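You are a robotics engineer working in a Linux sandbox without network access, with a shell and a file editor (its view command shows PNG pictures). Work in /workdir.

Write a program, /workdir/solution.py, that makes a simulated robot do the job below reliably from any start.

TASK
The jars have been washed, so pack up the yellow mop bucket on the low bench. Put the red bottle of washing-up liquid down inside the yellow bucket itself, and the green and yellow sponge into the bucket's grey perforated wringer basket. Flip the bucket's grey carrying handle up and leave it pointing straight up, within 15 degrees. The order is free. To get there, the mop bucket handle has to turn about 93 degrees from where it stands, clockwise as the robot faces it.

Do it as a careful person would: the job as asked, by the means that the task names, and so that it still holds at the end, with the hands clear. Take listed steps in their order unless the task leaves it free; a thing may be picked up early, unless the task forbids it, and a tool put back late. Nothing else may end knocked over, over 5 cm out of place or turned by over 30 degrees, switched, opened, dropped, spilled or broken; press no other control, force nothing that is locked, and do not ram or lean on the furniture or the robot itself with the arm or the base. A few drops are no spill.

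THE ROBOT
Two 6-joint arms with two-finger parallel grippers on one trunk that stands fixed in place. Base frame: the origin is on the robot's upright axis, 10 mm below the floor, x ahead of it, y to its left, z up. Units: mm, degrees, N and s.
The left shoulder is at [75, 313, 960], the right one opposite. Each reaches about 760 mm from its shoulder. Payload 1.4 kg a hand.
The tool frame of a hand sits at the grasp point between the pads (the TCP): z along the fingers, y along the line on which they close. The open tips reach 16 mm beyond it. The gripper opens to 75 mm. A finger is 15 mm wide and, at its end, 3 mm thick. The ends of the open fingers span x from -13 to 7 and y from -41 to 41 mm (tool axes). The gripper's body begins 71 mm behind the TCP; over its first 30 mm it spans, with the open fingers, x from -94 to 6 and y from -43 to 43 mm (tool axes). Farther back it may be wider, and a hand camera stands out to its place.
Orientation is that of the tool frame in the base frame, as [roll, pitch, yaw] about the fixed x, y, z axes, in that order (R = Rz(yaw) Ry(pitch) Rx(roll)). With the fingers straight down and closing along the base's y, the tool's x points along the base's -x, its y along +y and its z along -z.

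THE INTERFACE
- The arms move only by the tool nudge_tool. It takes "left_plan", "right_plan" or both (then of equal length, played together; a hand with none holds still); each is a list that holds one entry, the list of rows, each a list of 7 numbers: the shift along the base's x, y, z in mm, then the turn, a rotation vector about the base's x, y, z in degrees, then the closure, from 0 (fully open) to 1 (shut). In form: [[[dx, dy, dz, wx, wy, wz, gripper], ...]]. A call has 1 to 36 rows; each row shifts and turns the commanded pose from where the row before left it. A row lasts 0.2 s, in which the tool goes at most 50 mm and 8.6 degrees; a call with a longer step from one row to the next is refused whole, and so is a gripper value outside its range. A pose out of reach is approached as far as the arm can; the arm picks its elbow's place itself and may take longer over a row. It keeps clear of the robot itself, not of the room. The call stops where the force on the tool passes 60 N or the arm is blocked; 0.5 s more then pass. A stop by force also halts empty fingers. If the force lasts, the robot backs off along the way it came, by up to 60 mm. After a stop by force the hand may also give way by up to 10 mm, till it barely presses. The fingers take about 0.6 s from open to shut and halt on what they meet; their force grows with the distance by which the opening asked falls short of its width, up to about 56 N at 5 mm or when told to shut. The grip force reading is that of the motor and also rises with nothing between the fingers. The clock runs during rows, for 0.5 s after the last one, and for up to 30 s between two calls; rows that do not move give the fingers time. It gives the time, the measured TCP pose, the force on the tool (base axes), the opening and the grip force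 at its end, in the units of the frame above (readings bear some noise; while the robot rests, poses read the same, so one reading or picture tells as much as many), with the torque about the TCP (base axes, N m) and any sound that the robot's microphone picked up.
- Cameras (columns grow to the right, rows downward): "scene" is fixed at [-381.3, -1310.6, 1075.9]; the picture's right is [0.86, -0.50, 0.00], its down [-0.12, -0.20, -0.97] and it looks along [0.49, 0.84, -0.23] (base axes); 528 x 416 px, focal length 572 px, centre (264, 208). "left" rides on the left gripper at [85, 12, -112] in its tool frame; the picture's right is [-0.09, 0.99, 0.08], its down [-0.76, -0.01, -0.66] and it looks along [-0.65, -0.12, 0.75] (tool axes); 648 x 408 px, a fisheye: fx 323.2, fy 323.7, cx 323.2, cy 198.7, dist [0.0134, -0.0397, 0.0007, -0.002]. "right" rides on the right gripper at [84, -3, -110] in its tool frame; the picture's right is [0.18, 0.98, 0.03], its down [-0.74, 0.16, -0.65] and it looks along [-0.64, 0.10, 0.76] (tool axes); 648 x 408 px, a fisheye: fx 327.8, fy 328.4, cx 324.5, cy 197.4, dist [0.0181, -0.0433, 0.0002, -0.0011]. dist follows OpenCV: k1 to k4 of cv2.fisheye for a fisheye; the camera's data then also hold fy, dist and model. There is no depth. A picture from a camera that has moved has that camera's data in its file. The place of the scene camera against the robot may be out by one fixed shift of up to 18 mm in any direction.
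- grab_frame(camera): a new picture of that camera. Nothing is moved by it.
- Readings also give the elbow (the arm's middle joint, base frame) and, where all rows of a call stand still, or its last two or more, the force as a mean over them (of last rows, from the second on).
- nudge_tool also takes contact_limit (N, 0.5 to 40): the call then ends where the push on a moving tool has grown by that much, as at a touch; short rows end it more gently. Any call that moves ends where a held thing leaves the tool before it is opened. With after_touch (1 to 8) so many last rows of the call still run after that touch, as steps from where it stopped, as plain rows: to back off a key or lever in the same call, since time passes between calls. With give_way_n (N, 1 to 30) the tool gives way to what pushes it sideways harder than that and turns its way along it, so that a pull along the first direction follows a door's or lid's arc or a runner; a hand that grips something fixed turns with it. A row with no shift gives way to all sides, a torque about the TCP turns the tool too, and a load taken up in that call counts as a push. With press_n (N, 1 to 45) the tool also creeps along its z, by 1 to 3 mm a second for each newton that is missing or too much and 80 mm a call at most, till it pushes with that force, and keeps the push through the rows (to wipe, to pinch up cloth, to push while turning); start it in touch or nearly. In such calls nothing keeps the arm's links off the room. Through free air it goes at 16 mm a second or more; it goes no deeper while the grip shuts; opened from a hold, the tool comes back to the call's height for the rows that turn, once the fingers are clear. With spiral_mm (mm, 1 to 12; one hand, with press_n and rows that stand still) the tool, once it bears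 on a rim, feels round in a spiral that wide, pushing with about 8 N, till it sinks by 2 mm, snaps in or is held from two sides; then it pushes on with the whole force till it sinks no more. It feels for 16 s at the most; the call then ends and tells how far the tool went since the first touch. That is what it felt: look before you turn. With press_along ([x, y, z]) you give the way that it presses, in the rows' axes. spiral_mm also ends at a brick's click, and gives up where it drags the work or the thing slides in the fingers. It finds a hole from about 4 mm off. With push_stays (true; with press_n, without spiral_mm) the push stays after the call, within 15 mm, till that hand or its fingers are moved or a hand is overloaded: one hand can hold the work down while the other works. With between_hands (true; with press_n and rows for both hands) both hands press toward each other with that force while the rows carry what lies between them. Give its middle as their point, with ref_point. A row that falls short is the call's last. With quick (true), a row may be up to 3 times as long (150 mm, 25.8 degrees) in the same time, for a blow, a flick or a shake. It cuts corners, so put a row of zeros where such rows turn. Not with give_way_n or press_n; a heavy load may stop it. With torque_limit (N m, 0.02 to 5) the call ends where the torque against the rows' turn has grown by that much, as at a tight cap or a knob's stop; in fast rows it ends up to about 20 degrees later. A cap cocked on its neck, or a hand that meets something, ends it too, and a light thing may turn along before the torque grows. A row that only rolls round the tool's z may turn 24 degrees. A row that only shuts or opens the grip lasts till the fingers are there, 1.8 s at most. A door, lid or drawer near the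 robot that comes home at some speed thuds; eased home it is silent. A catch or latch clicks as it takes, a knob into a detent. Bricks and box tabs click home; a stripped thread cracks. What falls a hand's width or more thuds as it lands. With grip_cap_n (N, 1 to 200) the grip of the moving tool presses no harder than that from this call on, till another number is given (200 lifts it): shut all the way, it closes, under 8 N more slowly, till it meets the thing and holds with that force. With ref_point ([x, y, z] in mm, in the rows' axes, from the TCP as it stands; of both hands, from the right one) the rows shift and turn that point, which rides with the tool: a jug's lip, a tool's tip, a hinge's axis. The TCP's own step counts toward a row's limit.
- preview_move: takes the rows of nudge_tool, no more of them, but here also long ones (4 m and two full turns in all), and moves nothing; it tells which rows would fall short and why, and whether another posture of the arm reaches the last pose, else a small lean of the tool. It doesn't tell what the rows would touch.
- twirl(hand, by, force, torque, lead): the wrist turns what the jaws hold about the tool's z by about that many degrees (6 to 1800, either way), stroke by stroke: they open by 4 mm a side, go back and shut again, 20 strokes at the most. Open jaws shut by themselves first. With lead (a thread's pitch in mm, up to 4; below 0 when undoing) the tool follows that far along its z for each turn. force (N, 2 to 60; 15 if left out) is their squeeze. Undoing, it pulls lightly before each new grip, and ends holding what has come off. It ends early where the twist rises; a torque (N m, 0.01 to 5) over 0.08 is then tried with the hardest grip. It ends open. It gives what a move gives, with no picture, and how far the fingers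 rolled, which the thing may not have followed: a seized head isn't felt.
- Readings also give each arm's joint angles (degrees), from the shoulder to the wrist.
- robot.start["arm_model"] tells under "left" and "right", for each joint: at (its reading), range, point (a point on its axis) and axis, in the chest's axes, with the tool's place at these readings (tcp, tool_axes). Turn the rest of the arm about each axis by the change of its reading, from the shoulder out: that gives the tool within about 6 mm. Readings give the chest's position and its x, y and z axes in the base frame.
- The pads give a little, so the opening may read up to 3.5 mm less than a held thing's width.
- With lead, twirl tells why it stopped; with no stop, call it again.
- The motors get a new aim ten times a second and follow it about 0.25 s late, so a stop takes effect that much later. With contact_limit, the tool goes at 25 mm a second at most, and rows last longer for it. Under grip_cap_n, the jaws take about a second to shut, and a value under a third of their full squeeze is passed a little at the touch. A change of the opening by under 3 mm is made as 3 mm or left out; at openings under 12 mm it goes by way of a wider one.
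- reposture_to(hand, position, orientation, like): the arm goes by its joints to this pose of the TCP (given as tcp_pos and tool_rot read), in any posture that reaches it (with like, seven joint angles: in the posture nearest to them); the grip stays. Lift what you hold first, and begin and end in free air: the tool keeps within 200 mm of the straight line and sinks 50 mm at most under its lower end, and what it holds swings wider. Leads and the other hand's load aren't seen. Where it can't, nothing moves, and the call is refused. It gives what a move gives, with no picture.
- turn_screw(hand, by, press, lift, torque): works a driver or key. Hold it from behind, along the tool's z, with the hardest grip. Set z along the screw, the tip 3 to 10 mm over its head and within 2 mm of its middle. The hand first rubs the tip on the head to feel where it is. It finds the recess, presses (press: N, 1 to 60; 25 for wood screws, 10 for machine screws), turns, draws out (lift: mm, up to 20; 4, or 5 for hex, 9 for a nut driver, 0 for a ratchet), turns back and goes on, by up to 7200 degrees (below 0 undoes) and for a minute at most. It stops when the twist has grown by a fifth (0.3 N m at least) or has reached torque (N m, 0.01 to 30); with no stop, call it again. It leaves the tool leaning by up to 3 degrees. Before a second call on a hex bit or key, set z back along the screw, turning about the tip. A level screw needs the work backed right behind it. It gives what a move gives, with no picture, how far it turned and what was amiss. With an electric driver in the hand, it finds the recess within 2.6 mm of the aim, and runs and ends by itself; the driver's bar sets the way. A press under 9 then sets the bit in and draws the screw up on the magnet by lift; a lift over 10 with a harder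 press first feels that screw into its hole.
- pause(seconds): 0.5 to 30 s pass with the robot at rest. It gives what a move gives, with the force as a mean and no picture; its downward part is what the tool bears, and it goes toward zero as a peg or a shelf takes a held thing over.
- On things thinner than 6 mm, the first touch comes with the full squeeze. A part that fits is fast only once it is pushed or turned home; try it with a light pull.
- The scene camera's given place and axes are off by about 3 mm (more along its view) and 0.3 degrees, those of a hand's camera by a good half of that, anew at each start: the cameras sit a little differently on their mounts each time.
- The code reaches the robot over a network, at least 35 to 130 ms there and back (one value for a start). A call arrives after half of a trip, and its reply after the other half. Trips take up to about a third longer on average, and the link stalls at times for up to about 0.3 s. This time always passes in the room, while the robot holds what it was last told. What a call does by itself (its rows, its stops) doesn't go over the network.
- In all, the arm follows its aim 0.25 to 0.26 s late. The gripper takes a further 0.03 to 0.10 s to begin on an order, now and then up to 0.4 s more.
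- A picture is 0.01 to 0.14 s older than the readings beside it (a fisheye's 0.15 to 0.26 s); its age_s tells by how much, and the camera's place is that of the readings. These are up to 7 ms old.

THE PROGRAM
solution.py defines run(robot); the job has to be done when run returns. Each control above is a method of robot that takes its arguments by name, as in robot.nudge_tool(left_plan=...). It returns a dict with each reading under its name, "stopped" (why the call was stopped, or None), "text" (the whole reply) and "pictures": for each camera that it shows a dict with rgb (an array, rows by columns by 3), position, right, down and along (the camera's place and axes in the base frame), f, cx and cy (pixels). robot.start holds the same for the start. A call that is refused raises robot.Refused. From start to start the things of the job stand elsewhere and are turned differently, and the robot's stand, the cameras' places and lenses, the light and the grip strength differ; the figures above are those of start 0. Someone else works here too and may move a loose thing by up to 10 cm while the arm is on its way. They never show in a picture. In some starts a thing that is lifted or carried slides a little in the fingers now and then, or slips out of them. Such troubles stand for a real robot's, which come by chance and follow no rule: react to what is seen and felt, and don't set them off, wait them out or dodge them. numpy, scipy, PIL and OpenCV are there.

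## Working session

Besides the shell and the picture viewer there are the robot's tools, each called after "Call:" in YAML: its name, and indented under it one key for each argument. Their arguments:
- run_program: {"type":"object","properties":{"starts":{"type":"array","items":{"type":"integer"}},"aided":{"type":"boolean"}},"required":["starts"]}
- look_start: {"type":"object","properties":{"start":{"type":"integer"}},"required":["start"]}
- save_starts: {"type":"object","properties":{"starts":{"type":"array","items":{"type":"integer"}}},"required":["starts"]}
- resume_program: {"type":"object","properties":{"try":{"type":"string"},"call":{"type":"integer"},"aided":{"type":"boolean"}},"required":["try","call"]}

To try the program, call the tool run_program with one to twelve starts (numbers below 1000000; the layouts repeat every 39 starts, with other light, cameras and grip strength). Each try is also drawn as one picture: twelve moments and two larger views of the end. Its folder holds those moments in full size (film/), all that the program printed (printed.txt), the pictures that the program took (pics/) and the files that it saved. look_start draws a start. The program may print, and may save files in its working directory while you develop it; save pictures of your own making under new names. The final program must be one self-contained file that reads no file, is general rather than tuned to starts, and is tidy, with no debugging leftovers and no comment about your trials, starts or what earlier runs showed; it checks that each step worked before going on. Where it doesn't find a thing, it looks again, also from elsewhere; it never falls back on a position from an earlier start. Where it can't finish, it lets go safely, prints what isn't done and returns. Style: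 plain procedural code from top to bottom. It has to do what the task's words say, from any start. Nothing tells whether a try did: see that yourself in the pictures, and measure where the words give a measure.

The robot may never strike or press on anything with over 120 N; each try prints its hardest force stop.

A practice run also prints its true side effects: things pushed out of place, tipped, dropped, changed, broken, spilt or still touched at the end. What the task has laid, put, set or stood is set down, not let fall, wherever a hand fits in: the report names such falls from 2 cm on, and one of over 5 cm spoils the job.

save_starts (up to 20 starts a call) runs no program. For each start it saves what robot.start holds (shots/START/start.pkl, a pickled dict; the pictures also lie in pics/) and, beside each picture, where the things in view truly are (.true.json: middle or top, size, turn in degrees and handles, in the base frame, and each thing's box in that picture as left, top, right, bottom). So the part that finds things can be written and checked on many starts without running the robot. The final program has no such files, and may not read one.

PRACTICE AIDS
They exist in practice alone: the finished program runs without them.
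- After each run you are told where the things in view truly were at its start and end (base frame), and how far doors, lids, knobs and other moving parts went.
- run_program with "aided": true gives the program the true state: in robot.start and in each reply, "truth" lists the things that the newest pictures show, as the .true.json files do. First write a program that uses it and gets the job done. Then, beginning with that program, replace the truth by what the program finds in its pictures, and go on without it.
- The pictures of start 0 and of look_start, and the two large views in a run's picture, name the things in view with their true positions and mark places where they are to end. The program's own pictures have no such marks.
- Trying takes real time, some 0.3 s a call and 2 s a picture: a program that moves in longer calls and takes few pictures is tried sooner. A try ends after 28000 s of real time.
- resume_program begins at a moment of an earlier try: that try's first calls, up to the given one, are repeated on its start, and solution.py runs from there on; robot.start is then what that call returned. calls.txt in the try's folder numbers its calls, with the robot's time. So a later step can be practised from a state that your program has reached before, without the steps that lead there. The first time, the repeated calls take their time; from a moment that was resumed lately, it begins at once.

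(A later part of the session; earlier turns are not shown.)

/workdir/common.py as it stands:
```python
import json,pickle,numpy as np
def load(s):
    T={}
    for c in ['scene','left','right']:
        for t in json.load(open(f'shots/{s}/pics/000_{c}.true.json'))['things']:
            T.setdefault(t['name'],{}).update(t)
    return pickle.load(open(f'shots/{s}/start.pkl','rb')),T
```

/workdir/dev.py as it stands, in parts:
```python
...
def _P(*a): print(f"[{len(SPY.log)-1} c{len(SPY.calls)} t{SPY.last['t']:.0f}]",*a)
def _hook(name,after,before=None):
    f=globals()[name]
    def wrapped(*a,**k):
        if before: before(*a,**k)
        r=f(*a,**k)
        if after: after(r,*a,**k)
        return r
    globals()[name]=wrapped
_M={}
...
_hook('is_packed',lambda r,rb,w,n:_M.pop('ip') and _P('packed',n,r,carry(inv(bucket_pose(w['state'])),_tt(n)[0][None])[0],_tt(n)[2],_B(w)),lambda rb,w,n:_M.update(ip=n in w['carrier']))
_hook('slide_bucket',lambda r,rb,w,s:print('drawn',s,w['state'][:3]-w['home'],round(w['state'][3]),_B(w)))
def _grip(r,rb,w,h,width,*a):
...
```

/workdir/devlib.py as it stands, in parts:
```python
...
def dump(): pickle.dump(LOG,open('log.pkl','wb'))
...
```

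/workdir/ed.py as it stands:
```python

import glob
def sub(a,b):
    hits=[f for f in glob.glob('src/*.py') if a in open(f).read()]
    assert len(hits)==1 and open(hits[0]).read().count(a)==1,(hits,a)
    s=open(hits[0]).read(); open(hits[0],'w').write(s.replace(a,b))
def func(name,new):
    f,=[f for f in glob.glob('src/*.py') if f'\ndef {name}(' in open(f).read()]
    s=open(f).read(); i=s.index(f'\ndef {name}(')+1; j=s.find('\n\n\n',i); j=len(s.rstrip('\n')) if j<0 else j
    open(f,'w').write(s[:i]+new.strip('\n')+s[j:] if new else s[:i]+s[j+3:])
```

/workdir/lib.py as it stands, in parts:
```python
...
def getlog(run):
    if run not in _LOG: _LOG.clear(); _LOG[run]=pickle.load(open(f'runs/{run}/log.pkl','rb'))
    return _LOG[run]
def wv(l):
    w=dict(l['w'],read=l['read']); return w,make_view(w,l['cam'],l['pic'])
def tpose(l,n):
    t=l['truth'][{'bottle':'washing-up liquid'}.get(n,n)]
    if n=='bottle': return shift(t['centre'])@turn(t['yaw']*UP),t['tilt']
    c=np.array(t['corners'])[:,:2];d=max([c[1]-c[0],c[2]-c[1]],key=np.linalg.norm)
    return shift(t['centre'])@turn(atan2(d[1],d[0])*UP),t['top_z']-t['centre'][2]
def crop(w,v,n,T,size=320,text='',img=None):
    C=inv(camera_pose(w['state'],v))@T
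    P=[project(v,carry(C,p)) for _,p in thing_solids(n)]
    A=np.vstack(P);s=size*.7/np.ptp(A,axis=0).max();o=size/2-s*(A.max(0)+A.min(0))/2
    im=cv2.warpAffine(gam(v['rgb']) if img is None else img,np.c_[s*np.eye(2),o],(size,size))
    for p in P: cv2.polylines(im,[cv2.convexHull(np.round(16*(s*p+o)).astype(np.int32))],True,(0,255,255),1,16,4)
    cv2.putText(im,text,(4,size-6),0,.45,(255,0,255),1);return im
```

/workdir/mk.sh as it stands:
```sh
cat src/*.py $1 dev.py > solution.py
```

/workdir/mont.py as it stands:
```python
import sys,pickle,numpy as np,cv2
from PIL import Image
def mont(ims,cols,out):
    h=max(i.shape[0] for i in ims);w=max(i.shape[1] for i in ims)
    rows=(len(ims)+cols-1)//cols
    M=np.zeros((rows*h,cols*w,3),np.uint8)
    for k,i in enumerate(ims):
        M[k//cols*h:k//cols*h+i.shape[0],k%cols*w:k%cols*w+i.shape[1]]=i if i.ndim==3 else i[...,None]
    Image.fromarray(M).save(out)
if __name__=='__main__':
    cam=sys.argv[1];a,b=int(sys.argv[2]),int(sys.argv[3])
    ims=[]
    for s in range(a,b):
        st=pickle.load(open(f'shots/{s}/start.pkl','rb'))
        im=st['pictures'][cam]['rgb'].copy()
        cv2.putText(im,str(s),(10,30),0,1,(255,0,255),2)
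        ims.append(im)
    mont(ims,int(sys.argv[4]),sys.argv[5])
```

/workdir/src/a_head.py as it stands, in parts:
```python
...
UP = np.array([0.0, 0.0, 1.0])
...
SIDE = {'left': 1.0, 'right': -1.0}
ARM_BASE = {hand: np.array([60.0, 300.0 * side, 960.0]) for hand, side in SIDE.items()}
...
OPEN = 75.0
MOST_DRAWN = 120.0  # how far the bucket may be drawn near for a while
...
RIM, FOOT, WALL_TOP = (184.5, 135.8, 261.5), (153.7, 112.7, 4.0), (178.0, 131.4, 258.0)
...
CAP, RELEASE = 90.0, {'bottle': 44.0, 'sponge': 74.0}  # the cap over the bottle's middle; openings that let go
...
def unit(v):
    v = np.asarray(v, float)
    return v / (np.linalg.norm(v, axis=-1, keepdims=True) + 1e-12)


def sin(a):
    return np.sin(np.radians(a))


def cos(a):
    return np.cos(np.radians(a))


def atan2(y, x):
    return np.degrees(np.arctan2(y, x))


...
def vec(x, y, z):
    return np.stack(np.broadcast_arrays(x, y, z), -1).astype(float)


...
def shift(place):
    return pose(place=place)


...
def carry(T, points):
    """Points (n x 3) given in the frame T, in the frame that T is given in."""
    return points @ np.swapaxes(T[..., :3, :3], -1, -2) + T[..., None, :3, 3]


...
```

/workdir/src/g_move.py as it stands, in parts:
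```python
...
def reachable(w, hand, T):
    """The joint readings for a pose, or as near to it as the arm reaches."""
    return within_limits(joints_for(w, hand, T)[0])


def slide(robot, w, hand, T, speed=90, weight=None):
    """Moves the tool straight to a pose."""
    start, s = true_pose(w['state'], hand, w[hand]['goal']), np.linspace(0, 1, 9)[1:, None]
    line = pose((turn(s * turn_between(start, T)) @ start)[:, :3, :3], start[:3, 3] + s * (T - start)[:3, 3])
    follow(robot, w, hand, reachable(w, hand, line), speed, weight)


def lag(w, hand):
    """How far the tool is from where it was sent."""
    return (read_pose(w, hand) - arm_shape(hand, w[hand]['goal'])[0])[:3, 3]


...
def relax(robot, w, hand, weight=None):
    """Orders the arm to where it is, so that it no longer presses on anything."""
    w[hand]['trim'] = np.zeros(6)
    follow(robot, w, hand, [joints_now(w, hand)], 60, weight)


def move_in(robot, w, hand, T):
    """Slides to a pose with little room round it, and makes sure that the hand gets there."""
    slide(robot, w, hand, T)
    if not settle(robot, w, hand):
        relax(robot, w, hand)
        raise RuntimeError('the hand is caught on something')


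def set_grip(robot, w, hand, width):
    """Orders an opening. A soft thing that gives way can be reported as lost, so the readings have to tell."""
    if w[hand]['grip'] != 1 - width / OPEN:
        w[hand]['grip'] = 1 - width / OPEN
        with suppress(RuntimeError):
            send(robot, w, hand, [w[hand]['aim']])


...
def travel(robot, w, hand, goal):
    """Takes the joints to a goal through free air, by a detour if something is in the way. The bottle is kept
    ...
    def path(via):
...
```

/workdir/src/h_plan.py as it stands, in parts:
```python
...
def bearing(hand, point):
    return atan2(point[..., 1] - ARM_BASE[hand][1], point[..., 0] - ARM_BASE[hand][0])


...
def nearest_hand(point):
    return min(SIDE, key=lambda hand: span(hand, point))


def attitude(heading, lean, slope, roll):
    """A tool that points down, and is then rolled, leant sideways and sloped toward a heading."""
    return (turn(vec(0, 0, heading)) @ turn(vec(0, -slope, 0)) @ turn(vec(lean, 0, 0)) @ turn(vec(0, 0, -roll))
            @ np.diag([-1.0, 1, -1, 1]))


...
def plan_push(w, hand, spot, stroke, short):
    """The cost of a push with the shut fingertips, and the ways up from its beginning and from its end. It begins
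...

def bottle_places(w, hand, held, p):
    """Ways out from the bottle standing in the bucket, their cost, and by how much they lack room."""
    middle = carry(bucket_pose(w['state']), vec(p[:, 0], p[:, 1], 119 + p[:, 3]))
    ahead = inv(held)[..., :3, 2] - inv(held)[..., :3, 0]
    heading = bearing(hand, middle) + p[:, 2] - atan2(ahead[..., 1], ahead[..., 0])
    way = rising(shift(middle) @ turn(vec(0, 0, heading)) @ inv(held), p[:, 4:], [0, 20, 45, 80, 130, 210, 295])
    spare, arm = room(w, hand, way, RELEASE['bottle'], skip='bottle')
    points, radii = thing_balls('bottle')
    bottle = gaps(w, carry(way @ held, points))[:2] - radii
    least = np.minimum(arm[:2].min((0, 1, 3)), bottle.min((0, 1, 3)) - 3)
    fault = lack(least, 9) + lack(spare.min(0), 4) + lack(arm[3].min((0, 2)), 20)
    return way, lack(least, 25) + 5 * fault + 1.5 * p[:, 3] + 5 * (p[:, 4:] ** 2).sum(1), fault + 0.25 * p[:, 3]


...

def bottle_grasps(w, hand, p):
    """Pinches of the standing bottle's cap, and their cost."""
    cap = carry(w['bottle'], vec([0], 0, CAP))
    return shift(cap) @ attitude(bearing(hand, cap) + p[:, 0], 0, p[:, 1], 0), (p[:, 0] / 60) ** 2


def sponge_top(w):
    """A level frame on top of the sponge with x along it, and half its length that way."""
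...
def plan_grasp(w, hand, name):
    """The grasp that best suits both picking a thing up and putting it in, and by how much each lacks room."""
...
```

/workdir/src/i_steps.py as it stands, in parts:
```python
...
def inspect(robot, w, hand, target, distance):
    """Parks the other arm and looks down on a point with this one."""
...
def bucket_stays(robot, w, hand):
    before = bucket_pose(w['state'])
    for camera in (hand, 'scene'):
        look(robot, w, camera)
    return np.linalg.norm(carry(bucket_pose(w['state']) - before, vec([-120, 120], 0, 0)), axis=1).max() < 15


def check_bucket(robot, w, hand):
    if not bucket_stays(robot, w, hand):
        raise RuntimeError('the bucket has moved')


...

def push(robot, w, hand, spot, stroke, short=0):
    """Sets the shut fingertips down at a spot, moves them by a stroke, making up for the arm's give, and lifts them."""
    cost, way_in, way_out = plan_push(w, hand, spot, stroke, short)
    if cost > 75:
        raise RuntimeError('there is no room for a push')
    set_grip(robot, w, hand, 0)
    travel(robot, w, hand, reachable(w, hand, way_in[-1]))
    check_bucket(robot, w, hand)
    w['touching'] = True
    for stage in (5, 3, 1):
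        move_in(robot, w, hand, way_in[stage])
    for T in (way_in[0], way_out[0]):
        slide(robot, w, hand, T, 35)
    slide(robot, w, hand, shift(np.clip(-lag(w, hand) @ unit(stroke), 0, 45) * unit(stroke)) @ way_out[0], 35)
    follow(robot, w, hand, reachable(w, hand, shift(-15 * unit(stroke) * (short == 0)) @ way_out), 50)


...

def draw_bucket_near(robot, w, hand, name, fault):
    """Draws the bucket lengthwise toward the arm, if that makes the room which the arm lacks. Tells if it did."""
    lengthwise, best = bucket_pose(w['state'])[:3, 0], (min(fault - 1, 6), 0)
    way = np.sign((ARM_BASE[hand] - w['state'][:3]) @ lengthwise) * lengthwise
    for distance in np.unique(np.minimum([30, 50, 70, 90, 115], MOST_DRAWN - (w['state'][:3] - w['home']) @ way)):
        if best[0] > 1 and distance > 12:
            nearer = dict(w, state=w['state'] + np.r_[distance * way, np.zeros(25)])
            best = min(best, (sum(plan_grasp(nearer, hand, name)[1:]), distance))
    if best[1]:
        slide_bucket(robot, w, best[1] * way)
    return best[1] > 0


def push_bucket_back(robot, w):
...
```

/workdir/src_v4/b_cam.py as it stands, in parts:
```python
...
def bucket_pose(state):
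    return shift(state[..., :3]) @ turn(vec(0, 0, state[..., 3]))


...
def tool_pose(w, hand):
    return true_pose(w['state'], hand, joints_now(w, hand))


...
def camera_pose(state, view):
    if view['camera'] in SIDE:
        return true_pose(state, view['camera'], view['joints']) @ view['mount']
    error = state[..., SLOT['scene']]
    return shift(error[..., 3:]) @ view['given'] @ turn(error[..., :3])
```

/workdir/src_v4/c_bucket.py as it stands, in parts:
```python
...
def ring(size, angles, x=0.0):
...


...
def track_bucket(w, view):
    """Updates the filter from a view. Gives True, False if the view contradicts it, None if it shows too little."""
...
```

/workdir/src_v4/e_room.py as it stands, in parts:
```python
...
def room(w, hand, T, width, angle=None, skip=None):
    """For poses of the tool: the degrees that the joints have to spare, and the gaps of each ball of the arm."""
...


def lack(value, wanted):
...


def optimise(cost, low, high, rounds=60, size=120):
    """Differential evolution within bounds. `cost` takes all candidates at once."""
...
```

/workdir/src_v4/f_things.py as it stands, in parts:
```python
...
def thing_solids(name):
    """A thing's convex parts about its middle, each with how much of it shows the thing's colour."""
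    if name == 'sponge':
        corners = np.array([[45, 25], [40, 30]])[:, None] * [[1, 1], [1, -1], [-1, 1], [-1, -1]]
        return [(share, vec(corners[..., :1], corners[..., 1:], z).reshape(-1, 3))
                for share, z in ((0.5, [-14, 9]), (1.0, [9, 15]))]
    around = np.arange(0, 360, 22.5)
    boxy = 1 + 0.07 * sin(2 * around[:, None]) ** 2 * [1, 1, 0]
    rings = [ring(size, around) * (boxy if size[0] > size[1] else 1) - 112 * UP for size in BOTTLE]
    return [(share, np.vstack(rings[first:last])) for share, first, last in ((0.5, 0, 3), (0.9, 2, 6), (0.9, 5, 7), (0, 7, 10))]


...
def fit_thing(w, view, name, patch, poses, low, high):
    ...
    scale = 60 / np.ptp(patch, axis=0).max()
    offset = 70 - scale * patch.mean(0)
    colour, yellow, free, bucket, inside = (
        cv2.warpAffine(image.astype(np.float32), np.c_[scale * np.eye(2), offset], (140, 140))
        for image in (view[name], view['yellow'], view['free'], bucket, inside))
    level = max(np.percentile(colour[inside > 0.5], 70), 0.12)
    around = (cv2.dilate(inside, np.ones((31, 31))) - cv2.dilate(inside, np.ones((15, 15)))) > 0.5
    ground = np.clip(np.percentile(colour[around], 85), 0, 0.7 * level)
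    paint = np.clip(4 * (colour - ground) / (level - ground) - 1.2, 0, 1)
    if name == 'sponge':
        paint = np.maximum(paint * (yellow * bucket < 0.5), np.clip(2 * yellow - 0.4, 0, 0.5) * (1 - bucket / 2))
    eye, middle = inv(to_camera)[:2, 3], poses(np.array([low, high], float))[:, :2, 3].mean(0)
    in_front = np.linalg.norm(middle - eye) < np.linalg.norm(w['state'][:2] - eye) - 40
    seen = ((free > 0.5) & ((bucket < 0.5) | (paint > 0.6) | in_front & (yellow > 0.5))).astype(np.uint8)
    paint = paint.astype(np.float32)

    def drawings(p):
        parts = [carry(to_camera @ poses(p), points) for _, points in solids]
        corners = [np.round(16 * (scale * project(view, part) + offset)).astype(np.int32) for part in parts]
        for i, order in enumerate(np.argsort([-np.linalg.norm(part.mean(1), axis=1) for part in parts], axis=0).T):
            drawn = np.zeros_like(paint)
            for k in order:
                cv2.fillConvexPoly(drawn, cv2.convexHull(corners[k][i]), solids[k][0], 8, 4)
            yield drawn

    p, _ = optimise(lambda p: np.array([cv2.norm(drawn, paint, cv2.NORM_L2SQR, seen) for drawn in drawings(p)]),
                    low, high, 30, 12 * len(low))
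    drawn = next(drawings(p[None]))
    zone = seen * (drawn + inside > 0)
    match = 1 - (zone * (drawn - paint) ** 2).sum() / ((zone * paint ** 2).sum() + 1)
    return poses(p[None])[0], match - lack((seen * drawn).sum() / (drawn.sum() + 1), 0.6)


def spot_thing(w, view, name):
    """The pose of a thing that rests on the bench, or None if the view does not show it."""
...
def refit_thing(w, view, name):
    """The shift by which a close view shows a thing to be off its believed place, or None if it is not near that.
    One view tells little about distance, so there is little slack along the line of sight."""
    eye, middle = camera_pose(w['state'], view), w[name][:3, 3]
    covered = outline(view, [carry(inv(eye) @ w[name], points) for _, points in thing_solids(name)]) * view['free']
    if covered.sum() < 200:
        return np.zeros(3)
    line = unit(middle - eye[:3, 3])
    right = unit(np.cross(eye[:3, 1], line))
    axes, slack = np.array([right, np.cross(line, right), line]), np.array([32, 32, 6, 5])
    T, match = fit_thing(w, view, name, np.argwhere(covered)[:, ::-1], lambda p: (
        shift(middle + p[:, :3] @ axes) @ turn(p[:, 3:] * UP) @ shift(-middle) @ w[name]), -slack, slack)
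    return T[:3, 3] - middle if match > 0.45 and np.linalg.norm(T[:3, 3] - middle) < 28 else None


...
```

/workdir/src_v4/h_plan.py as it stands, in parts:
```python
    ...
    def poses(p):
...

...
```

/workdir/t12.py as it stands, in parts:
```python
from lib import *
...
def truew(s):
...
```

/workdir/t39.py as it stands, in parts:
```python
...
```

View /workdir/v/a.png

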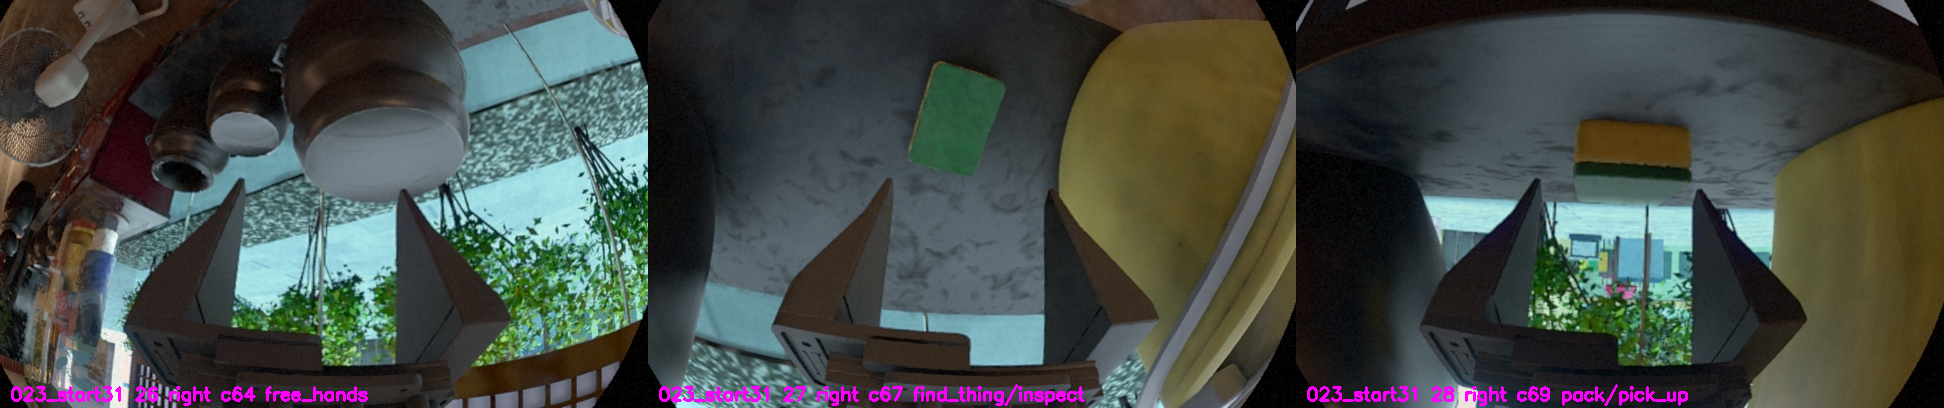

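```bash
cd /workdir && export OMP_NUM_THREADS=1 OPENBLAS_NUM_THREADS=1; cat > t41.py <<'E'
import glob,re,sys,numpy as np
for n in('sponge','bottle'):
    R=[]
    for f in sorted(p for a in sys.argv[1:] for p in glob.glob(f'runs/{a}/full.txt')):
        M=re.findall(r'refit '+n+r' \[(.*?)\] ([-\d.]+)',open(f).read())
        for i,(s,m) in enumerate(M):
            s=np.array(s.split(),float);R.append((i%2,*s,float(m)))
            if float(m)<.8 or (i%2 and np.linalg.norm(s)>4): print(n,f.split('/')[1],i,s,m)
    R=np.array(R)
    for k in(0,1): print(n,k,len(R)//2,'sd',R[R[:,0]==k,1:4].std(0).round(1),'max',abs(R[R[:,0]==k,1:4]).max(0),'match',np.percentile(R[R[:,0]==k,4],[0,10,50]))
E
python t41.py '021*' '022*' '023*'; python - <<'E'
from lib import *
import lib
L=getlog('023_start31');ims=[]
for i in (28,29):
    w,v=wv(L[i]);track_bucket(w,v);s=refit_thing(w,v,'sponge');print(s)
    ims+=[crop(w,v,'sponge',w['sponge'],400),crop(w,v,'sponge',shift(s)@w['sponge'],400,img=np.dstack([np.clip(v['sponge']*600,0,255),v['yellow']*255,v['free']*100]).astype(np.uint8))]
cv2.imwrite('v/a.png',np.hstack(ims)[...,::-1])
E
```

```text
sponge 022_start15 1 [ 1.5 -3.1 -2.7] 0.97
sponge 023_start31 1 [-0.3  2.2 23.2] 0.62
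sponge 023_start33 1 [-6.3 -1.3  0.2] 0.98
sponge 023_start38 1 [-2.9 -4.2  3.7] 0.98
sponge 0 28 sd [3.7 4.  3.2] max [7.9 9.8 6.6] match [0.94  0.967 0.99 ]
sponge 1 28 sd [1.8 1.7 4.4] max [ 6.3  4.2 23.2] match [0.62  0.967 0.99 ]
bottle 022_start14 1 [ 1.5 -1.3 -3.8] 0.96
bottle 022_start16 1 [ 2.8 -0.4 -2.9] 0.95
bottle 022_start17 1 [-4.4  3.4  1.4] 0.95
bottle 023_start28 1 [ 2.8  0.3 -2.9] 0.96
bottle 023_start30 1 [-2.1 -3.9  0.2] 0.96
bottle 023_start30 3 [ 4.5 -3.2 -2.6] 0.94
bottle 023_start30 7 [ 5.9 -3.9 -0.4] 0.94
bottle 023_start35 1 [ 1.9 -4.9 -3.2] 0.95
bottle 0 33 sd [4.  2.9 2.7] max [9.  6.4 6.5] match [0.85  0.882 0.95 ]
bottle 1 33 sd [2.1 1.8 1.4] max [5.9 4.9 3.8] match [0.81  0.886 0.96 ]
[-3.17  3.15 -1.42]
[-0.26  2.24 23.25]
```

View /workdir/v/a.png

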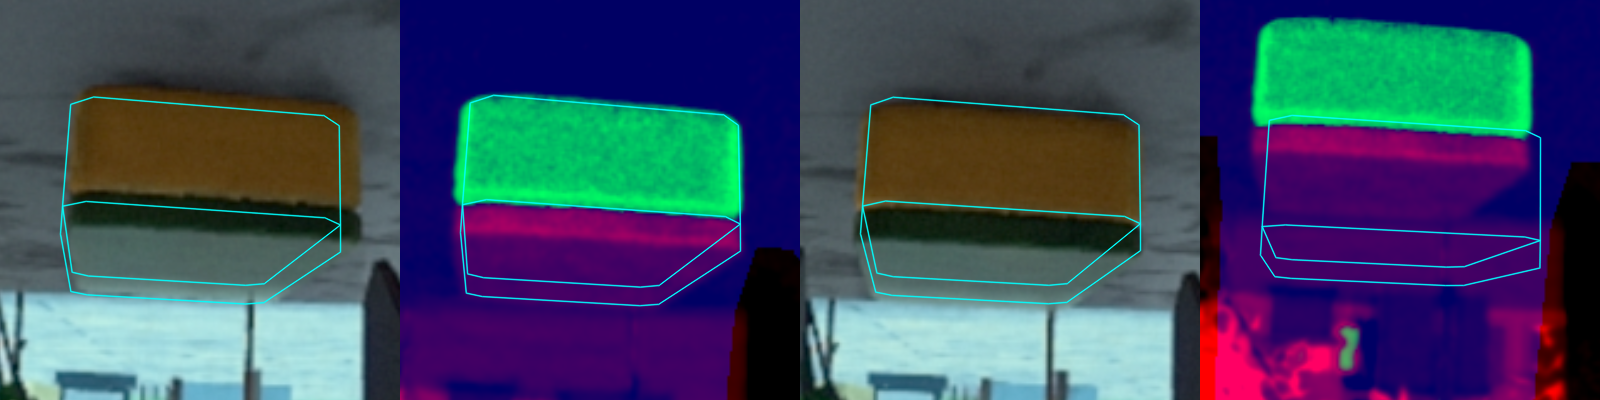

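```bash
cd /workdir && export OMP_NUM_THREADS=1 OPENBLAS_NUM_THREADS=1; cat > t42.py <<'E'
# sponge views cache: spot + refit errors
from lib import *
from multiprocessing import Pool
name=sys.argv[1]
def collect(run):
    txt=open(f'runs/{run}/full.txt').read();L=getlog(run);import re
    return [(run,int(i),k,L[int(i)]) for i,k in re.findall(r'\[(\d+) c\d+ t\d+\] (spot|refit) '+name,txt)]
if len(sys.argv)>2:
    pickle.dump([x for a in sys.argv[2:] for p in sorted(glob.glob('runs/'+a)) for x in collect(os.path.basename(p))],open(f'cache_{name}.pkl','wb'))
D=pickle.load(open(f'cache_{name}.pkl','rb'))
def one(j):
    run,i,k,l=D[j];w,v=wv(l);track_bucket(w,v);import lib
    M={};f=lib.fit_thing
    def g(*a):
        r=f(*a);M['m']=max(M.get('m',-9),r[1]);return r
    lib.fit_thing=g
    r=spot_thing(w,v,name) if k=='spot' else refit_thing(w,v,name)
    lib.fit_thing=f
    T=tpose(l,name)[0];d=np.linalg.norm(camera_pose(w['state'],v)[:3,3]-T[:3,3])
    k=k if k=='refit' else 'near' if d<400 else 'far'
    if r is None: return run,i,k,None,M.get('m',-9)
    P=r if k!='refit' else shift(r)@w[name]
    return run,i,k,np.r_[(P-T)[:3,3],(atan2(P[1,0],P[0,0])-atan2(T[1,0],T[0,0])+90)%180-90],M.get('m',1)
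if __name__=='__main__':
    R=Pool(2).map(one,range(len(D)))
    for k in('far','near','refit'):
        E=np.array([r[3] for r in R if r[2]==k and r[3] is not None]);m=[r[4] for r in R if r[2]==k and r[3] is not None]
        print(k,len(E),'sd',E.std(0),'max',abs(E).max(0),'match',np.percentile(m,[0,5,50]),'none',[(r[0][:3]+'_'+r[0][9:],r[1],round(float(r[4]),2)) for r in R if r[2]==k and r[3] is None])
E
time python t42.py sponge '021*' '022*' '023*'; cp src/f_things.py /tmp/f_things_old.py; python - <<'E'
from ed import *
sub("for share, z in ((0.5, [-14, 9]), (1.0, [9, 15]))]","for share, z in (((0.4, 0.5), [-14, 9]), (1.0, [9, 15]))]")
sub("""        paint = np.maximum(paint * (yellow * bucket < 0.5), np.clip(2 * yellow - 0.4, 0, 0.5) * (1 - bucket / 2))
""","""        foam = np.clip(4 * yellow - 0.8, 0, 1) * (1 - bucket / 2)
        paint = paint * (yellow * bucket < 0.5)
""")
sub("    paint = np.clip(4 * (colour - ground) / (level - ground) - 1.2, 0, 1)\n","    paint, foam = np.clip(4 * (colour - ground) / (level - ground) - 1.2, 0, 1), 0\n")
sub("    paint = paint.astype(np.float32)\n","    paint = np.dstack([np.maximum(paint, 0.4 * foam), 0.5 * foam * (1 - paint)]).astype(np.float32)\n")
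sub("""    zone = seen * (drawn + inside > 0)
    match = 1 - (zone * (drawn - paint) ** 2).sum() / ((zone * paint ** 2).sum() + 1)
    return poses(p[None])[0], match - lack((seen * drawn).sum() / (drawn.sum() + 1), 0.6)
""","""    zone = seen * (drawn[..., 0] + inside) > 0
    match = 1 - ((drawn - paint)[zone] ** 2).sum() / ((paint[zone] ** 2).sum() + 1)
    return poses(p[None])[0], match - lack(drawn[seen > 0, 0].sum() / (drawn[..., 0].sum() + 1), 0.6)
""")
E
time python t42.py sponge
```

```text
far 18 sd [ 6.64  5.15  1.83 28.26] max [18.5  11.53  5.3  89.79] match [0.82 0.82 0.97] none [('021_9', 8, 0.58), ('022_13', 8, 0.59), ('022_14', 8, 0.01), ('022_15', 8, -9.0), ('022_16', 8, 0.6), ('022_18', 8, 0.49), ('022_21', 8, 0.01), ('022_24', 8, 0.65), ('023_27', 8, -9.0), ('023_28', 8, 0.64), ('023_33', 27, -9.0), ('023_38', 8, 0.7)]
near 47 sd [4.05 2.66 2.45 0.95] max [14.98  6.02  8.04  2.34] match [0.92 0.94 0.97] none []
refit 56 sd [6.36 5.91 4.51 0.99] max [20.75 14.47 24.18  2.34] match [0.62 0.95 0.99] none []
far 18 sd [ 6.62  5.25  1.83 29.85] max [18.32 12.15  5.3  89.6 ] match [0.81 0.82 0.95] none [('021_9', 8, 0.54), ('022_13', 8, 0.59), ('022_14', 8, 0.16), ('022_15', 8, -9.0), ('022_16', 8, 0.6), ('022_18', 8, 0.48), ('022_21', 8, 0.07), ('022_24', 8, 0.66), ('023_27', 8, -9.0), ('023_28', 8, 0.64), ('023_33', 27, -9.0), ('023_38', 8, 0.7)]
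near 47 sd [3.91 2.69 2.45 0.88] max [15.47  6.39  8.04  2.85] match [0.92 0.94 0.97] none []
refit 56 sd [6.31 5.78 3.64 0.99] max [20.7  14.51 10.41  2.34] match [0.92 0.94 0.98] none []
real	0m16.208s
user	0m27.327s
sys	0m1.568s

real	0m24.311s
user	0m44.281s
sys	0m0.646s
```

```bash
cd /workdir && export OMP_NUM_THREADS=1 OPENBLAS_NUM_THREADS=1; python - <<'E'
from ed import *
sub("if match > 0.45 and","if match > 0.65 and")
sub("def bottle_places(w, hand, held, p):",'''def plan_drag(w, hand, stroke):
    """The cost and the pose of a pinch on the bucket's rim, as near as may be to the point that leads the stroke."""
    bucket = bucket_pose(w['state'])
    x, y, _ = stroke @ bucket[:3, :3]

    def judge(p):
        angle = atan2(y / RIM[1], x / RIM[0]) + p[:, 0]
        heading = atan2(sin(angle) / RIM[1], cos(angle) / RIM[0]) + np.copysign(90, p[:, 1])
        T = bucket @ shift(ring(np.add(RIM, [-4, -4, 9]), angle)) @ attitude(heading, p[:, 2], p[:, 3], 0)
        spare, arm = room(w, hand, shift([[0 * UP], [70 * UP], [stroke]]) @ T, OPEN)
        least = np.minimum(arm[:, :2].min((0, 1, 3)), arm[3].min((0, 2)) - 12)
        return 5 * lack(least, 12) + 5 * lack(spare.min(0), 4) + ((p / [10, 9, 4, 20]) ** 2).sum(1), T

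    p, cost = optimise(lambda p: judge(p)[0], [-85, -1, -12, -45], [85, 1, 12, 45], 40, 60)
    return cost, judge(p[None])[1][0]


def bottle_places(w, hand, held, p):''')
sub("""    for T in (way_in[0], way_out[0]):
        slide(robot, w, hand, T, 35)
    slide(robot, w, hand, shift(np.clip(-lag(w, hand) @ unit(stroke), 0, 45) * unit(stroke)) @ way_out[0], 35)
""","""    slide(robot, w, hand, way_in[0], 35)
    haul(robot, w, hand, way_in[0], stroke)
""")
sub('''def push(robot, w, hand, spot, stroke, short=0):
    """Sets the shut fingertips down at a spot, moves them by a stroke, making up for the arm's give, and lifts them."""
''','''def haul(robot, w, hand, T, stroke):
    """Moves the tool from a pose by a stroke against a load, making up for the arm's give."""
    slide(robot, w, hand, shift(stroke) @ T, 35)
    slide(robot, w, hand, shift(stroke + np.clip(-lag(w, hand) @ unit(stroke), 0, 45) * unit(stroke)) @ T, 35)


def push(robot, w, hand, spot, stroke, short=0):
    """Sets the shut fingertips down at a spot, moves them by a stroke and lifts them."""
''')
func('slide_bucket','''
def drag(robot, w, hand, stroke):
    """Pinches the bucket's rim and draws it along, raised a little on that side so that it does not tip."""
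    cost, T = plan_drag(w, hand, stroke)
    if cost > 90:
        raise RuntimeError('there is no room to move the bucket')
    travel(robot, w, hand, reachable(w, hand, shift(70 * UP) @ T))
    check_bucket(robot, w, hand)
    w['touching'] = True
    for height in (40, 0):
        move_in(robot, w, hand, shift(height * UP) @ T)
    try:
        set_grip(robot, w, hand, 0)
        slide(robot, w, hand, shift(8 * UP) @ T, 35, 3.5)
        haul(robot, w, hand, shift(8 * UP) @ T, stroke)
        slide(robot, w, hand, shift(stroke) @ T, 35, 0.0)
    finally:
        relax(robot, w, hand, 0.0)
        set_grip(robot, w, hand, OPEN)
    slide(robot, w, hand, shift(70 * UP) @ tool_pose(w, hand))


def slide_bucket(robot, w, stroke):
    """Drags the bucket by its rim or pushes it low on its wall, whichever there is more room for."""
    bucket = bucket_pose(w['state'])
    way, push_stroke = unit(stroke) @ bucket[:3, :3], stroke + 15 * unit(stroke)
    spot = carry(bucket, [120 * UP - way / np.hypot(way[0] / 168, way[1] / 124) - 18 * way])[0]
    _, hand, by_rim = min([(plan_drag(w, hand, stroke)[0], hand, True) for hand in SIDE]
                          + [(plan_push(w, hand, spot, push_stroke, 0)[0] + 5, hand, False) for hand in SIDE])
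    inspect(robot, w, hand, w['state'][:3] + 200 * UP, 420)
    if np.linalg.norm(w['state'][:3] - bucket[:3, 3]) > 20:
        raise RuntimeError('the bucket has moved')
    if by_rim:
        drag(robot, w, hand, stroke)
    else:
        push(robot, w, hand, spot + w['state'][:3] - bucket[:3, 3], push_stroke)
    w['state'][:3] += stroke
    w['cov'][:4, :4] += np.diag([12.0, 12, 0, 5]) ** 2
    bucket_stays(robot, w, hand)
    inspect(robot, w, hand, w['state'][:3] + 200 * UP, 420)
''')
func('draw_bucket_near','''
def draw_bucket_near(robot, w, hand, name, fault):
    """Draws the bucket lengthwise toward the arm, if that makes the room which the arm lacks. Tells if it did."""
    lengthwise, best = bucket_pose(w['state'])[:3, 0], (min(fault - 1.5, 9), 0)
    way = np.sign((ARM_BASE[hand] - w['state'][:3]) @ lengthwise) * lengthwise
    for distance in np.unique(np.minimum([30, 50, 70, 90, 115], MOST_DRAWN - (w['state'][:3] - w['home']) @ way)):
        if 12 < distance < 30 * best[0]:
            nearer = dict(w, state=w['state'] + np.r_[distance * way, np.zeros(25)])
            best = min(best, (sum(plan_grasp(nearer, hand, name)[1:]) + distance / 30, distance))
    if best[1]:
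        slide_bucket(robot, w, best[1] * way)
    return best[1] > 0
''')
func('bottle_grasps','''
def bottle_grasps(w, hand, p):
    """Pinches of the standing bottle's cap, deep enough for it to slide a little, and their cost."""
    cap = carry(w['bottle'], vec([0], 0, CAP - 6))
    T = shift(cap) @ attitude(bearing(hand, cap) + p[:, 0], 0, p[:, 1], 0) @ shift([3, 0, 2])
    return T, (p[:, 0] / 60) ** 2
''')
E
cat >> /tmp/x <<'E'
E
sed -i "s/^_hook('plan_handle'/_hook('plan_drag',lambda r,w,h,s:_P('push',h,'[drag]',round(r[0]),_M['p'].round()))\n_hook('plan_handle'/" dev.py
sed -i "s/if fn=='move_in': fn/if fn in('move_in','haul'): fn/; s/if fn in('pick_up','set_down','stand_up')/if fn in('pick_up','set_down','stand_up','drag')/" dev.py; sed -i 's/drag_bucket/drag/' t39.py
cat > t40.py <<'E'
from t12 import *
import lib
M={};f=lib.optimise
def g(*a):
    r=f(*a);M['p']=r[0];return r
lib.optimise=g
def best(w,stroke):
    bucket = bucket_pose(w['state'])
    way, push_stroke = unit(stroke) @ bucket[:3, :3], stroke + 15 * unit(stroke)
    spot = carry(bucket, [120 * UP - way / np.hypot(way[0] / 168, way[1] / 124) - 18 * way])[0]
    c=[(plan_drag(w, h, stroke)[0], f"drag{h[0]}{M['p'].round().astype(int)[[0,2,3]]}") for h in SIDE]+[(plan_push(w, h, spot, push_stroke, 0)[0] + 5, 'push'+h[0]) for h in SIDE]
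    return ' '.join(f"{t} {x:.0f}" for x,t in sorted(c)[:2])
def one(a):
    s,d=a;w=truew(s);n='sponge' if abs(w['state'][3])<120 else 'bottle';h=nearest_hand(w[n][:3,3])
    B=bucket_pose(w['state']);st=d*np.sign((ARM_BASE[h] - B[:3, 3]) @ B[:3, 0])*B[:3,0]
    o=f"{s} {best(w,st)} || "
    w['state'][:3]+=st;w[n]=None
    return o+best(w,-st)
if __name__=='__main__':
    for o in Pool(2).map(one,eval(sys.argv[1])):print(' '.join(o.split()))
E
time python t40.py '[(0,110),(1,70),(5,90),(30,90),(14,30),(2,30),(6,70),(9,30),(13,50),(19,50),(21,90),(22,70),(23,90),(31,90),(33,90),(34,70),(38,70)]'
```

```text
0 dragl[0 0 0] 0 dragr[ 2 0 20] 1 || pushl 15 dragr[-62 3 45] 44
1 dragr[0 0 0] 0 dragl[0 0 0] 0 || dragl[47 3 45] 27 dragr[-56 -1 45] 37
5 dragl[0 0 0] 0 dragr[ 0 -2 43] 5 || pushl 21 dragl[43 5 45] 26
30 dragr[0 0 0] 0 dragl[-2 0 13] 0 || dragl[24 1 45] 11 pushr 13
14 dragl[0 0 0] 0 dragr[0 0 0] 0 || dragl[35 3 45] 18 dragr[-50 -2 45] 31
2 dragl[0 0 0] 0 dragr[1 0 7] 0 || dragl[39 4 45] 21 pushl 30
6 dragl[0 0 0] 0 dragr[ 2 0 20] 1 || dragl[24 4 45] 12 pushl 34
9 dragr[0 0 0] 0 dragl[0 0 0] 0 || dragl[29 3 45] 14 dragr[-50 -2 45] 31
13 dragl[0 0 0] 0 dragr[0 0 0] 0 || dragl[27 3 45] 13 dragr[-47 -2 45] 28
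19 dragr[0 0 0] 0 dragl[0 0 0] 0 || dragr[-47 -1 45] 28 pushl 29
21 dragl[0 0 0] 0 dragr[ 2 0 21] 1 || pushl 15 dragr[-39 1 45] 20
22 dragl[0 0 0] 0 dragr[ 2 -1 15] 1 || pushl 30 dragl[51 4 45] 32
23 dragl[0 0 0] 0 dragr[0 0 0] 0 || dragr[-41 -3 45] 23 dragl[43 2 45] 24
31 dragl[0 0 0] 0 dragr[0 0 0] 0 || dragl[28 3 45] 13 dragr[-61 -1 45] 43
33 dragr[-3 0 28] 2 pushl 18 || dragl[ 2 0 16] 1 pushr 17
34 dragr[0 0 0] 0 dragl[-7 -1 34] 3 || dragl[ 2 0 13] 0 pushr 12
38 dragl[0 0 0] 0 dragr[0 0 0] 0 || dragl[38 2 45] 20 pushr 26
real	0m29.728s
user	0m51.333s
sys	0m1.528s
```

```bash
cd /workdir && python - <<'E'
from ed import *
sub("min([(plan_drag(w, hand, stroke)[0], hand, True) for hand in SIDE]","min([(plan_drag(w, hand, stroke)[0] + 40 * ('bottle' in w['carrier']), hand, True) for hand in SIDE]")
E
sh mk.sh && python -c "import solution"
```

```text
(no output)
```

Call:
run_program:
  starts: [30,31,0,22,34,38,6]
  aided: true

```text
start 30: the program ran to its end; ended at 430 s after 182 calls; force stops 0; side effects: none; picture: runs/024_start30/film.png
truly, at the start (base frame, mm): washing-up liquid middle [460.0, 301.0, 488.0], turned -36.0 degrees; mop bucket top [648.0, 21.0, 379.0], turned -151.0 degrees; sponge middle [387.0, -304.0, 392.0]; mop bucket top [512.0, -55.0, 532.0], turned -151.0 degrees; mop bucket handle middle [524.0, 58.0, 617.0], turned to 93.0 degrees (shut 93.0, open -93.0)
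truly, at the end (base frame, mm): washing-up liquid middle [629.0, 40.0, 492.0], turned -98.0 degrees; sponge middle [506.0, -35.0, 559.0]; mop bucket top [499.0, -46.0, 532.0], turned -154.0 degrees; mop bucket handle middle [558.0, -20.0, 714.0], turned to -1.6 degrees (shut 93.0, open -93.0); jar lid middle [527.0, -585.0, 792.0], turned -131.0 degrees
truly, parts that move: mop bucket handle turns from 93 (shut) to -93 (open) degrees: 93 at the start, -1.6 to 93 on the way, -1.6 at the end
Done: the bucket is packed and its handle is up.

start 31: the program ran to its end; ended at 409 s after 192 calls; force stops 0; side effects: none; picture: runs/024_start31/film.png
truly, at the start (base frame, mm): washing-up liquid middle [431.0, 313.0, 503.0], turned -49.0 degrees; sponge middle [461.0, -145.0, 407.0]; mop bucket top [610.0, 108.0, 548.0], turned 9.0 degrees; mop bucket handle middle [561.0, 7.0, 632.0], turned to 93.0 degrees (shut 93.0, open -93.0)
truly, at the end (base frame, mm): washing-up liquid middle [430.0, 77.0, 507.0], turned -46.0 degrees; sponge middle [597.0, 95.0, 564.0]; mop bucket handle middle [538.0, 90.0, 730.0], turned to -0.0 degrees (shut 93.0, open -93.0); jar lid middle [577.0, -506.0, 808.0], turned -141.0 degrees
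truly, parts that move: mop bucket handle turns from 93 (shut) to -93 (open) degrees: 93 at the start, -0 to 93 on the way, -0 at the end
Done: the bucket is packed and its handle is up.

start 0: the program ran to its end; ended at 507 s after 226 calls; force stops 0; side effects: none; picture: runs/024_start0/film.png
truly, at the start (base frame, mm): washing-up liquid middle [571.0, 323.0, 505.0], turned 63.0 degrees; sponge middle [573.0, -179.0, 409.0]; mop bucket top [573.0, 71.0, 550.0], turned 164.0 degrees; mop bucket handle middle [661.0, 142.0, 634.0], turned to 93.0 degrees (shut 93.0, open -93.0)
truly, at the end (base frame, mm): washing-up liquid middle [723.0, 26.0, 509.0], turned 78.0 degrees; sponge middle [578.0, 64.0, 566.0]; mop bucket top [574.0, 62.0, 550.0], turned 167.0 degrees; mop bucket handle middle [636.0, 45.0, 731.0], turned to -1.4 degrees (shut 93.0, open -93.0); jar lid middle [512.0, -636.0, 810.0], turned -102.0 degrees
truly, parts that move: mop bucket handle turns from 93 (shut) to -93 (open) degrees: 93 at the start, -1.4 to 93 on the way, -1.4 at the end
Done: the bucket is packed and its handle is up.

start 22: the program ran to its end; ended at 399 s after 170 calls; force stops 0; side effects: none; picture: runs/024_start22/film.png
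truly, at the start (base frame, mm): washing-up liquid middle [397.0, 354.0, 500.0], turned -86.0 degrees; sponge middle [483.0, -240.0, 404.0]; mop bucket handle middle [595.0, 24.0, 629.0], turned to 93.0 degrees (shut 93.0, open -93.0)
truly, at the end (base frame, mm): washing-up liquid middle [487.0, 126.0, 504.0], turned -109.0 degrees; sponge middle [677.0, 126.0, 574.0]; mop bucket top [664.0, 118.0, 544.0], turned 3.0 degrees; mop bucket handle middle [599.0, 114.0, 726.0], turned to 0.8 degrees (shut 93.0, open -93.0); jar lid middle [570.0, -493.0, 804.0], turned -48.0 degrees
truly, parts that move: mop bucket handle turns from 93 (shut) to -93 (open) degrees: 93 at the start, 0.8 to 93 on the way, 0.8 at the end
Done: the bucket is packed and its handle is up.

start 34: the program ran to its end; ended at 379 s after 177 calls; force stops 0; side effects: none; picture: runs/024_start34/film.png
truly, at the start (base frame, mm): washing-up liquid middle [365.0, 397.0, 502.0], turned -98.0 degrees; mop bucket top [530.0, -11.0, 394.0], turned 74.0 degrees; sponge middle [472.0, -170.0, 406.0]; mop bucket top [571.0, 138.0, 547.0], turned 74.0 degrees; mop bucket handle middle [643.0, 50.0, 631.0], turned to 93.0 degrees (shut 93.0, open -93.0); jar lid middle [499.0, -450.0, 807.0], turned -83.0 degrees
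truly, at the end (base frame, mm): washing-up liquid middle [473.0, 9.0, 506.0], turned 115.0 degrees; sponge middle [564.0, 134.0, 563.0]; mop bucket top [571.0, 137.0, 547.0], turned 72.0 degrees; mop bucket handle middle [558.0, 73.0, 729.0], turned to 4.5 degrees (shut 93.0, open -93.0); jar lid middle [499.0, -450.0, 807.0], turned -83.0 degrees
truly, parts that move: mop bucket handle turns from 93 (shut) to -93 (open) degrees: 93 at the start, 4.5 to 93 on the way, 4.5 at the end
Done: the bucket is packed and its handle is up.

start 38: the program ran to its end; ended at 380 s after 183 calls; force stops 0; side effects: none; picture: runs/024_start38/film.png
truly, at the start (base frame, mm): washing-up liquid middle [592.0, 350.0, 486.0], turned 26.0 degrees; mop bucket top [481.0, 11.0, 377.0], turned 12.0 degrees; sponge middle [443.0, -197.0, 389.0]; mop bucket top [633.0, 43.0, 530.0], turned 12.0 degrees; mop bucket handle middle [589.0, -61.0, 614.0], turned to 93.0 degrees (shut 93.0, open -93.0)
truly, at the end (base frame, mm): washing-up liquid middle [473.0, 24.0, 490.0], turned 45.0 degrees; sponge middle [637.0, 67.0, 546.0]; mop bucket top [641.0, 59.0, 530.0], turned 10.0 degrees; mop bucket handle middle [577.0, 48.0, 712.0], turned to 0.0 degrees (shut 93.0, open -93.0); jar lid middle [458.0, -531.0, 790.0], turned -68.0 degrees
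truly, parts that move: mop bucket handle turns from 93 (shut) to -93 (open) degrees: 93 at the start, 0 to 93 on the way, 0 at the end
Done: the bucket is packed and its handle is up.

start 6: the program ran to its end; ended at 407 s after 179 calls; force stops 0; side effects: none; picture: runs/024_start6/film.png
truly, at the start (base frame, mm): washing-up liquid middle [538.0, 409.0, 497.0], turned 159.0 degrees; mop bucket top [422.0, 199.0, 388.0], turned 2.0 degrees; sponge middle [461.0, -54.0, 401.0]; mop bucket top [577.0, 203.0, 541.0], turned 2.0 degrees; mop bucket handle middle [515.0, 109.0, 626.0], turned to 93.0 degrees (shut 93.0, open -93.0)
truly, at the end (base frame, mm): washing-up liquid middle [407.0, 224.0, 501.0], turned 65.0 degrees; mop bucket top [421.0, 200.0, 388.0], turned 0.0 degrees; sponge middle [580.0, 199.0, 558.0]; mop bucket top [576.0, 202.0, 541.0], turned 0.0 degrees; mop bucket handle middle [512.0, 198.0, 723.0], turned to 1.8 degrees (shut 93.0, open -93.0)
truly, parts that move: mop bucket handle turns from 93 (shut) to -93 (open) degrees: 93 at the start, 1.8 to 93 on the way, 1.8 at the end
Done: the bucket is packed and its handle is up.
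```

```bash
cd /workdir && export OMP_NUM_THREADS=1 OPENBLAS_NUM_THREADS=1; python t39.py '024*'; grep -h "grip drag\|mv drag" runs/024_start30/full.txt runs/024_start31/full.txt | sed 's/  */ /g; s/\[ /[/g; s/\.[0-9]*//g; s/^\[[^]]*\]//' | cut -c1-90; grep -h "place.* l lag" runs/024*/full.txt | sed 's/  */ /g; s/.*\] w //'
```

```text
024_0 l[drag] 0  lag 23 up 5 drawn [-110 33 0 ] [-97 23 -0] 162 
024_0 l[drag] 0  lag 22 up 6 drawn [-19 5 0 ] [-114 26 -0] 162 
024_0 l[185 13 120] 12  lag 40 up 0 drawn [113 -27 0 ] [ 1 -4 -0] 166 
024_22 l[drag] 0  lag 6 up 3 drawn [-70 -0 -0 ] [-70 10 -0] 3 
024_22 l[-179 39 120] 14  lag 13 up 0 drawn [ 71 -12 -0 ] [ 1 -4 0] 2 
024_30 r[drag] 0  lag 20 up 4 drawn [-100 -56 0 ] [-103 -63 -0] 209 
024_30 r[186 9 120] 7  lag 42 up 0 drawn [102 62 -0 ] [-11 9 0 ] 205 
024_31 l[drag] 0  lag 16 up 7 drawn [-113 -18 -0 ] [-107 -24 0] 7 
024_31 l[drag] 11  lag 19 up 0 drawn [107 24 -0 ] [-9 -8 0] 8 
024_34 r[drag] 0  lag 21 up 5 drawn [-13 -48 -0 ] [ -5 -50 -0] 73 
024_34 l[drag] 0  lag 16 up 3 drawn [ 5 49 0 ] [-3 2 -1] 72 
024_38 l[drag] 0  lag 9 up 1 drawn [-49 -9 -0 ] [-43 -15 1] 7 
024_38 l[drag] 11  lag 19 up 4 drawn [43 15 -0 ] [ 9 17 1] 9 
024_6 l[drag] 0  lag 6 up 4 drawn [-70 -1 -0 ] [-68 -6 0] 359 
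024_6 l[drag] 9  lag 11 up 1 drawn [68 6 -0 ] [-2 -1 0] 360 
 mv drag r lag [-2 -0 -1] w 75 0 B [5 3 -1] [569, -23] 93
 mv drag r lag [2 0 0] w 75 0 B [5 3 -1] [569, -23] 93
 grip drag r lag [4 1 0] w 39 49 B [5 3 -1] [569, -23] 93
 mv drag r lag [8 4 2] w 38 43 B [0 0 -5] [574, -20] 93
 mv drag r lag [18 7 1] w 37 48 B [87 54 -5] [487, -74] 93
 mv drag r lag [18 7 1] w 36 48 B [104 64 -5] [470, -84] 93
 mv drag r lag [-0 -0 5] w 38 50 B [107 65 -3] [467, -85] 93
 grip drag r lag [0 0 0] w 74 0 B [108 67 -1] [466, -87] 93
 mv drag r lag [-1 -0 0] w 74 0 B [108 67 -1] [466, -87] 93
 mv drag l lag [-3 2 -3] w 74 0 B [3 -0 -0] [546, 98] 93
 mv drag l lag [1 -1 -0] w 74 0 B [3 -0 -0] [546, 98] 93
 grip drag l lag [2 -3 -0] w 16 59 B [3 -0 -0] [546, 98] 93
 mv drag l lag [11 0 7] w 14 59 B [-7 -1 -7] [557, 99] 93
 mv drag l lag [15 -2 1] w 12 58 B [97 22 -3] [452, 75] 93
 mv drag l lag [14 -3 0] w 12 58 B [114 24 -3] [435, 73] 93
 mv drag l lag [7 -2 1] w 12 59 B [107 24 -0] [442, 73] 93
 grip drag l lag [0 -0 0] w 74 0 B [107 24 -0] [442, 73] 93
 mv drag l lag [-3 5 -1] w 74 0 B [107 24 -0] [442, 73] 93
 mv drag l lag [-0 -0 0] w 74 0 B [1 0 -0] [441, 73] 93
 mv drag l lag [-1 -0 -1] w 74 0 B [1 0 -0] [441, 73] 93
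 grip drag l lag [-0 -3 -0] w 27 59 B [-0 -0 -0] [443, 74] 93
 mv drag l lag [-2 -2 -5] w 27 59 B [0 -0 -0] [442, 74] 93
 mv drag l lag [-13 -12 -5] w 26 59 B [-91 -13 -0] [534, 87] 93
 mv drag l lag [-9 -14 -2 ] w 26 59 B [-96 -15 -0] [539, 89] 93
 mv drag l lag [-11 -9 1] w 26 59 B [-96 -16 -0] [539, 90] 93
 grip drag l lag [-2 -1 0] w 74 0 B [-95 -16 -0] [538, 90] 93
 mv drag l lag [-5 -0 -6] w 74 0 B [-95 -16 -0] [538, 90] 93
29.4 56.1 W 8.5 [14.4 -4.7 -8.5] dyaw 1 tilt 0/1
30.0 56.2 W 5.8 [-2.3 1.2 2.3] dyaw -1 tilt 0/1
32.2 49.8 W 3.6 [ 2.3 1.7 -1.1] dyaw -2 tilt 0/1
37.1 58.6 W 6.5 [ 1.9 -0.3 -1.7] dyaw -1 tilt 0/1
29.2 57.6 W 2.1 [-4.8 5.8 -0.9] dyaw 2 tilt 2/3
31.4 50.9 W 4.1 [2.5 5.3 7.7] dyaw 3 tilt 0/0
30.0 54.2 W 3.9 [-1. 5.7 2.6] dyaw -3 tilt 0/0
```

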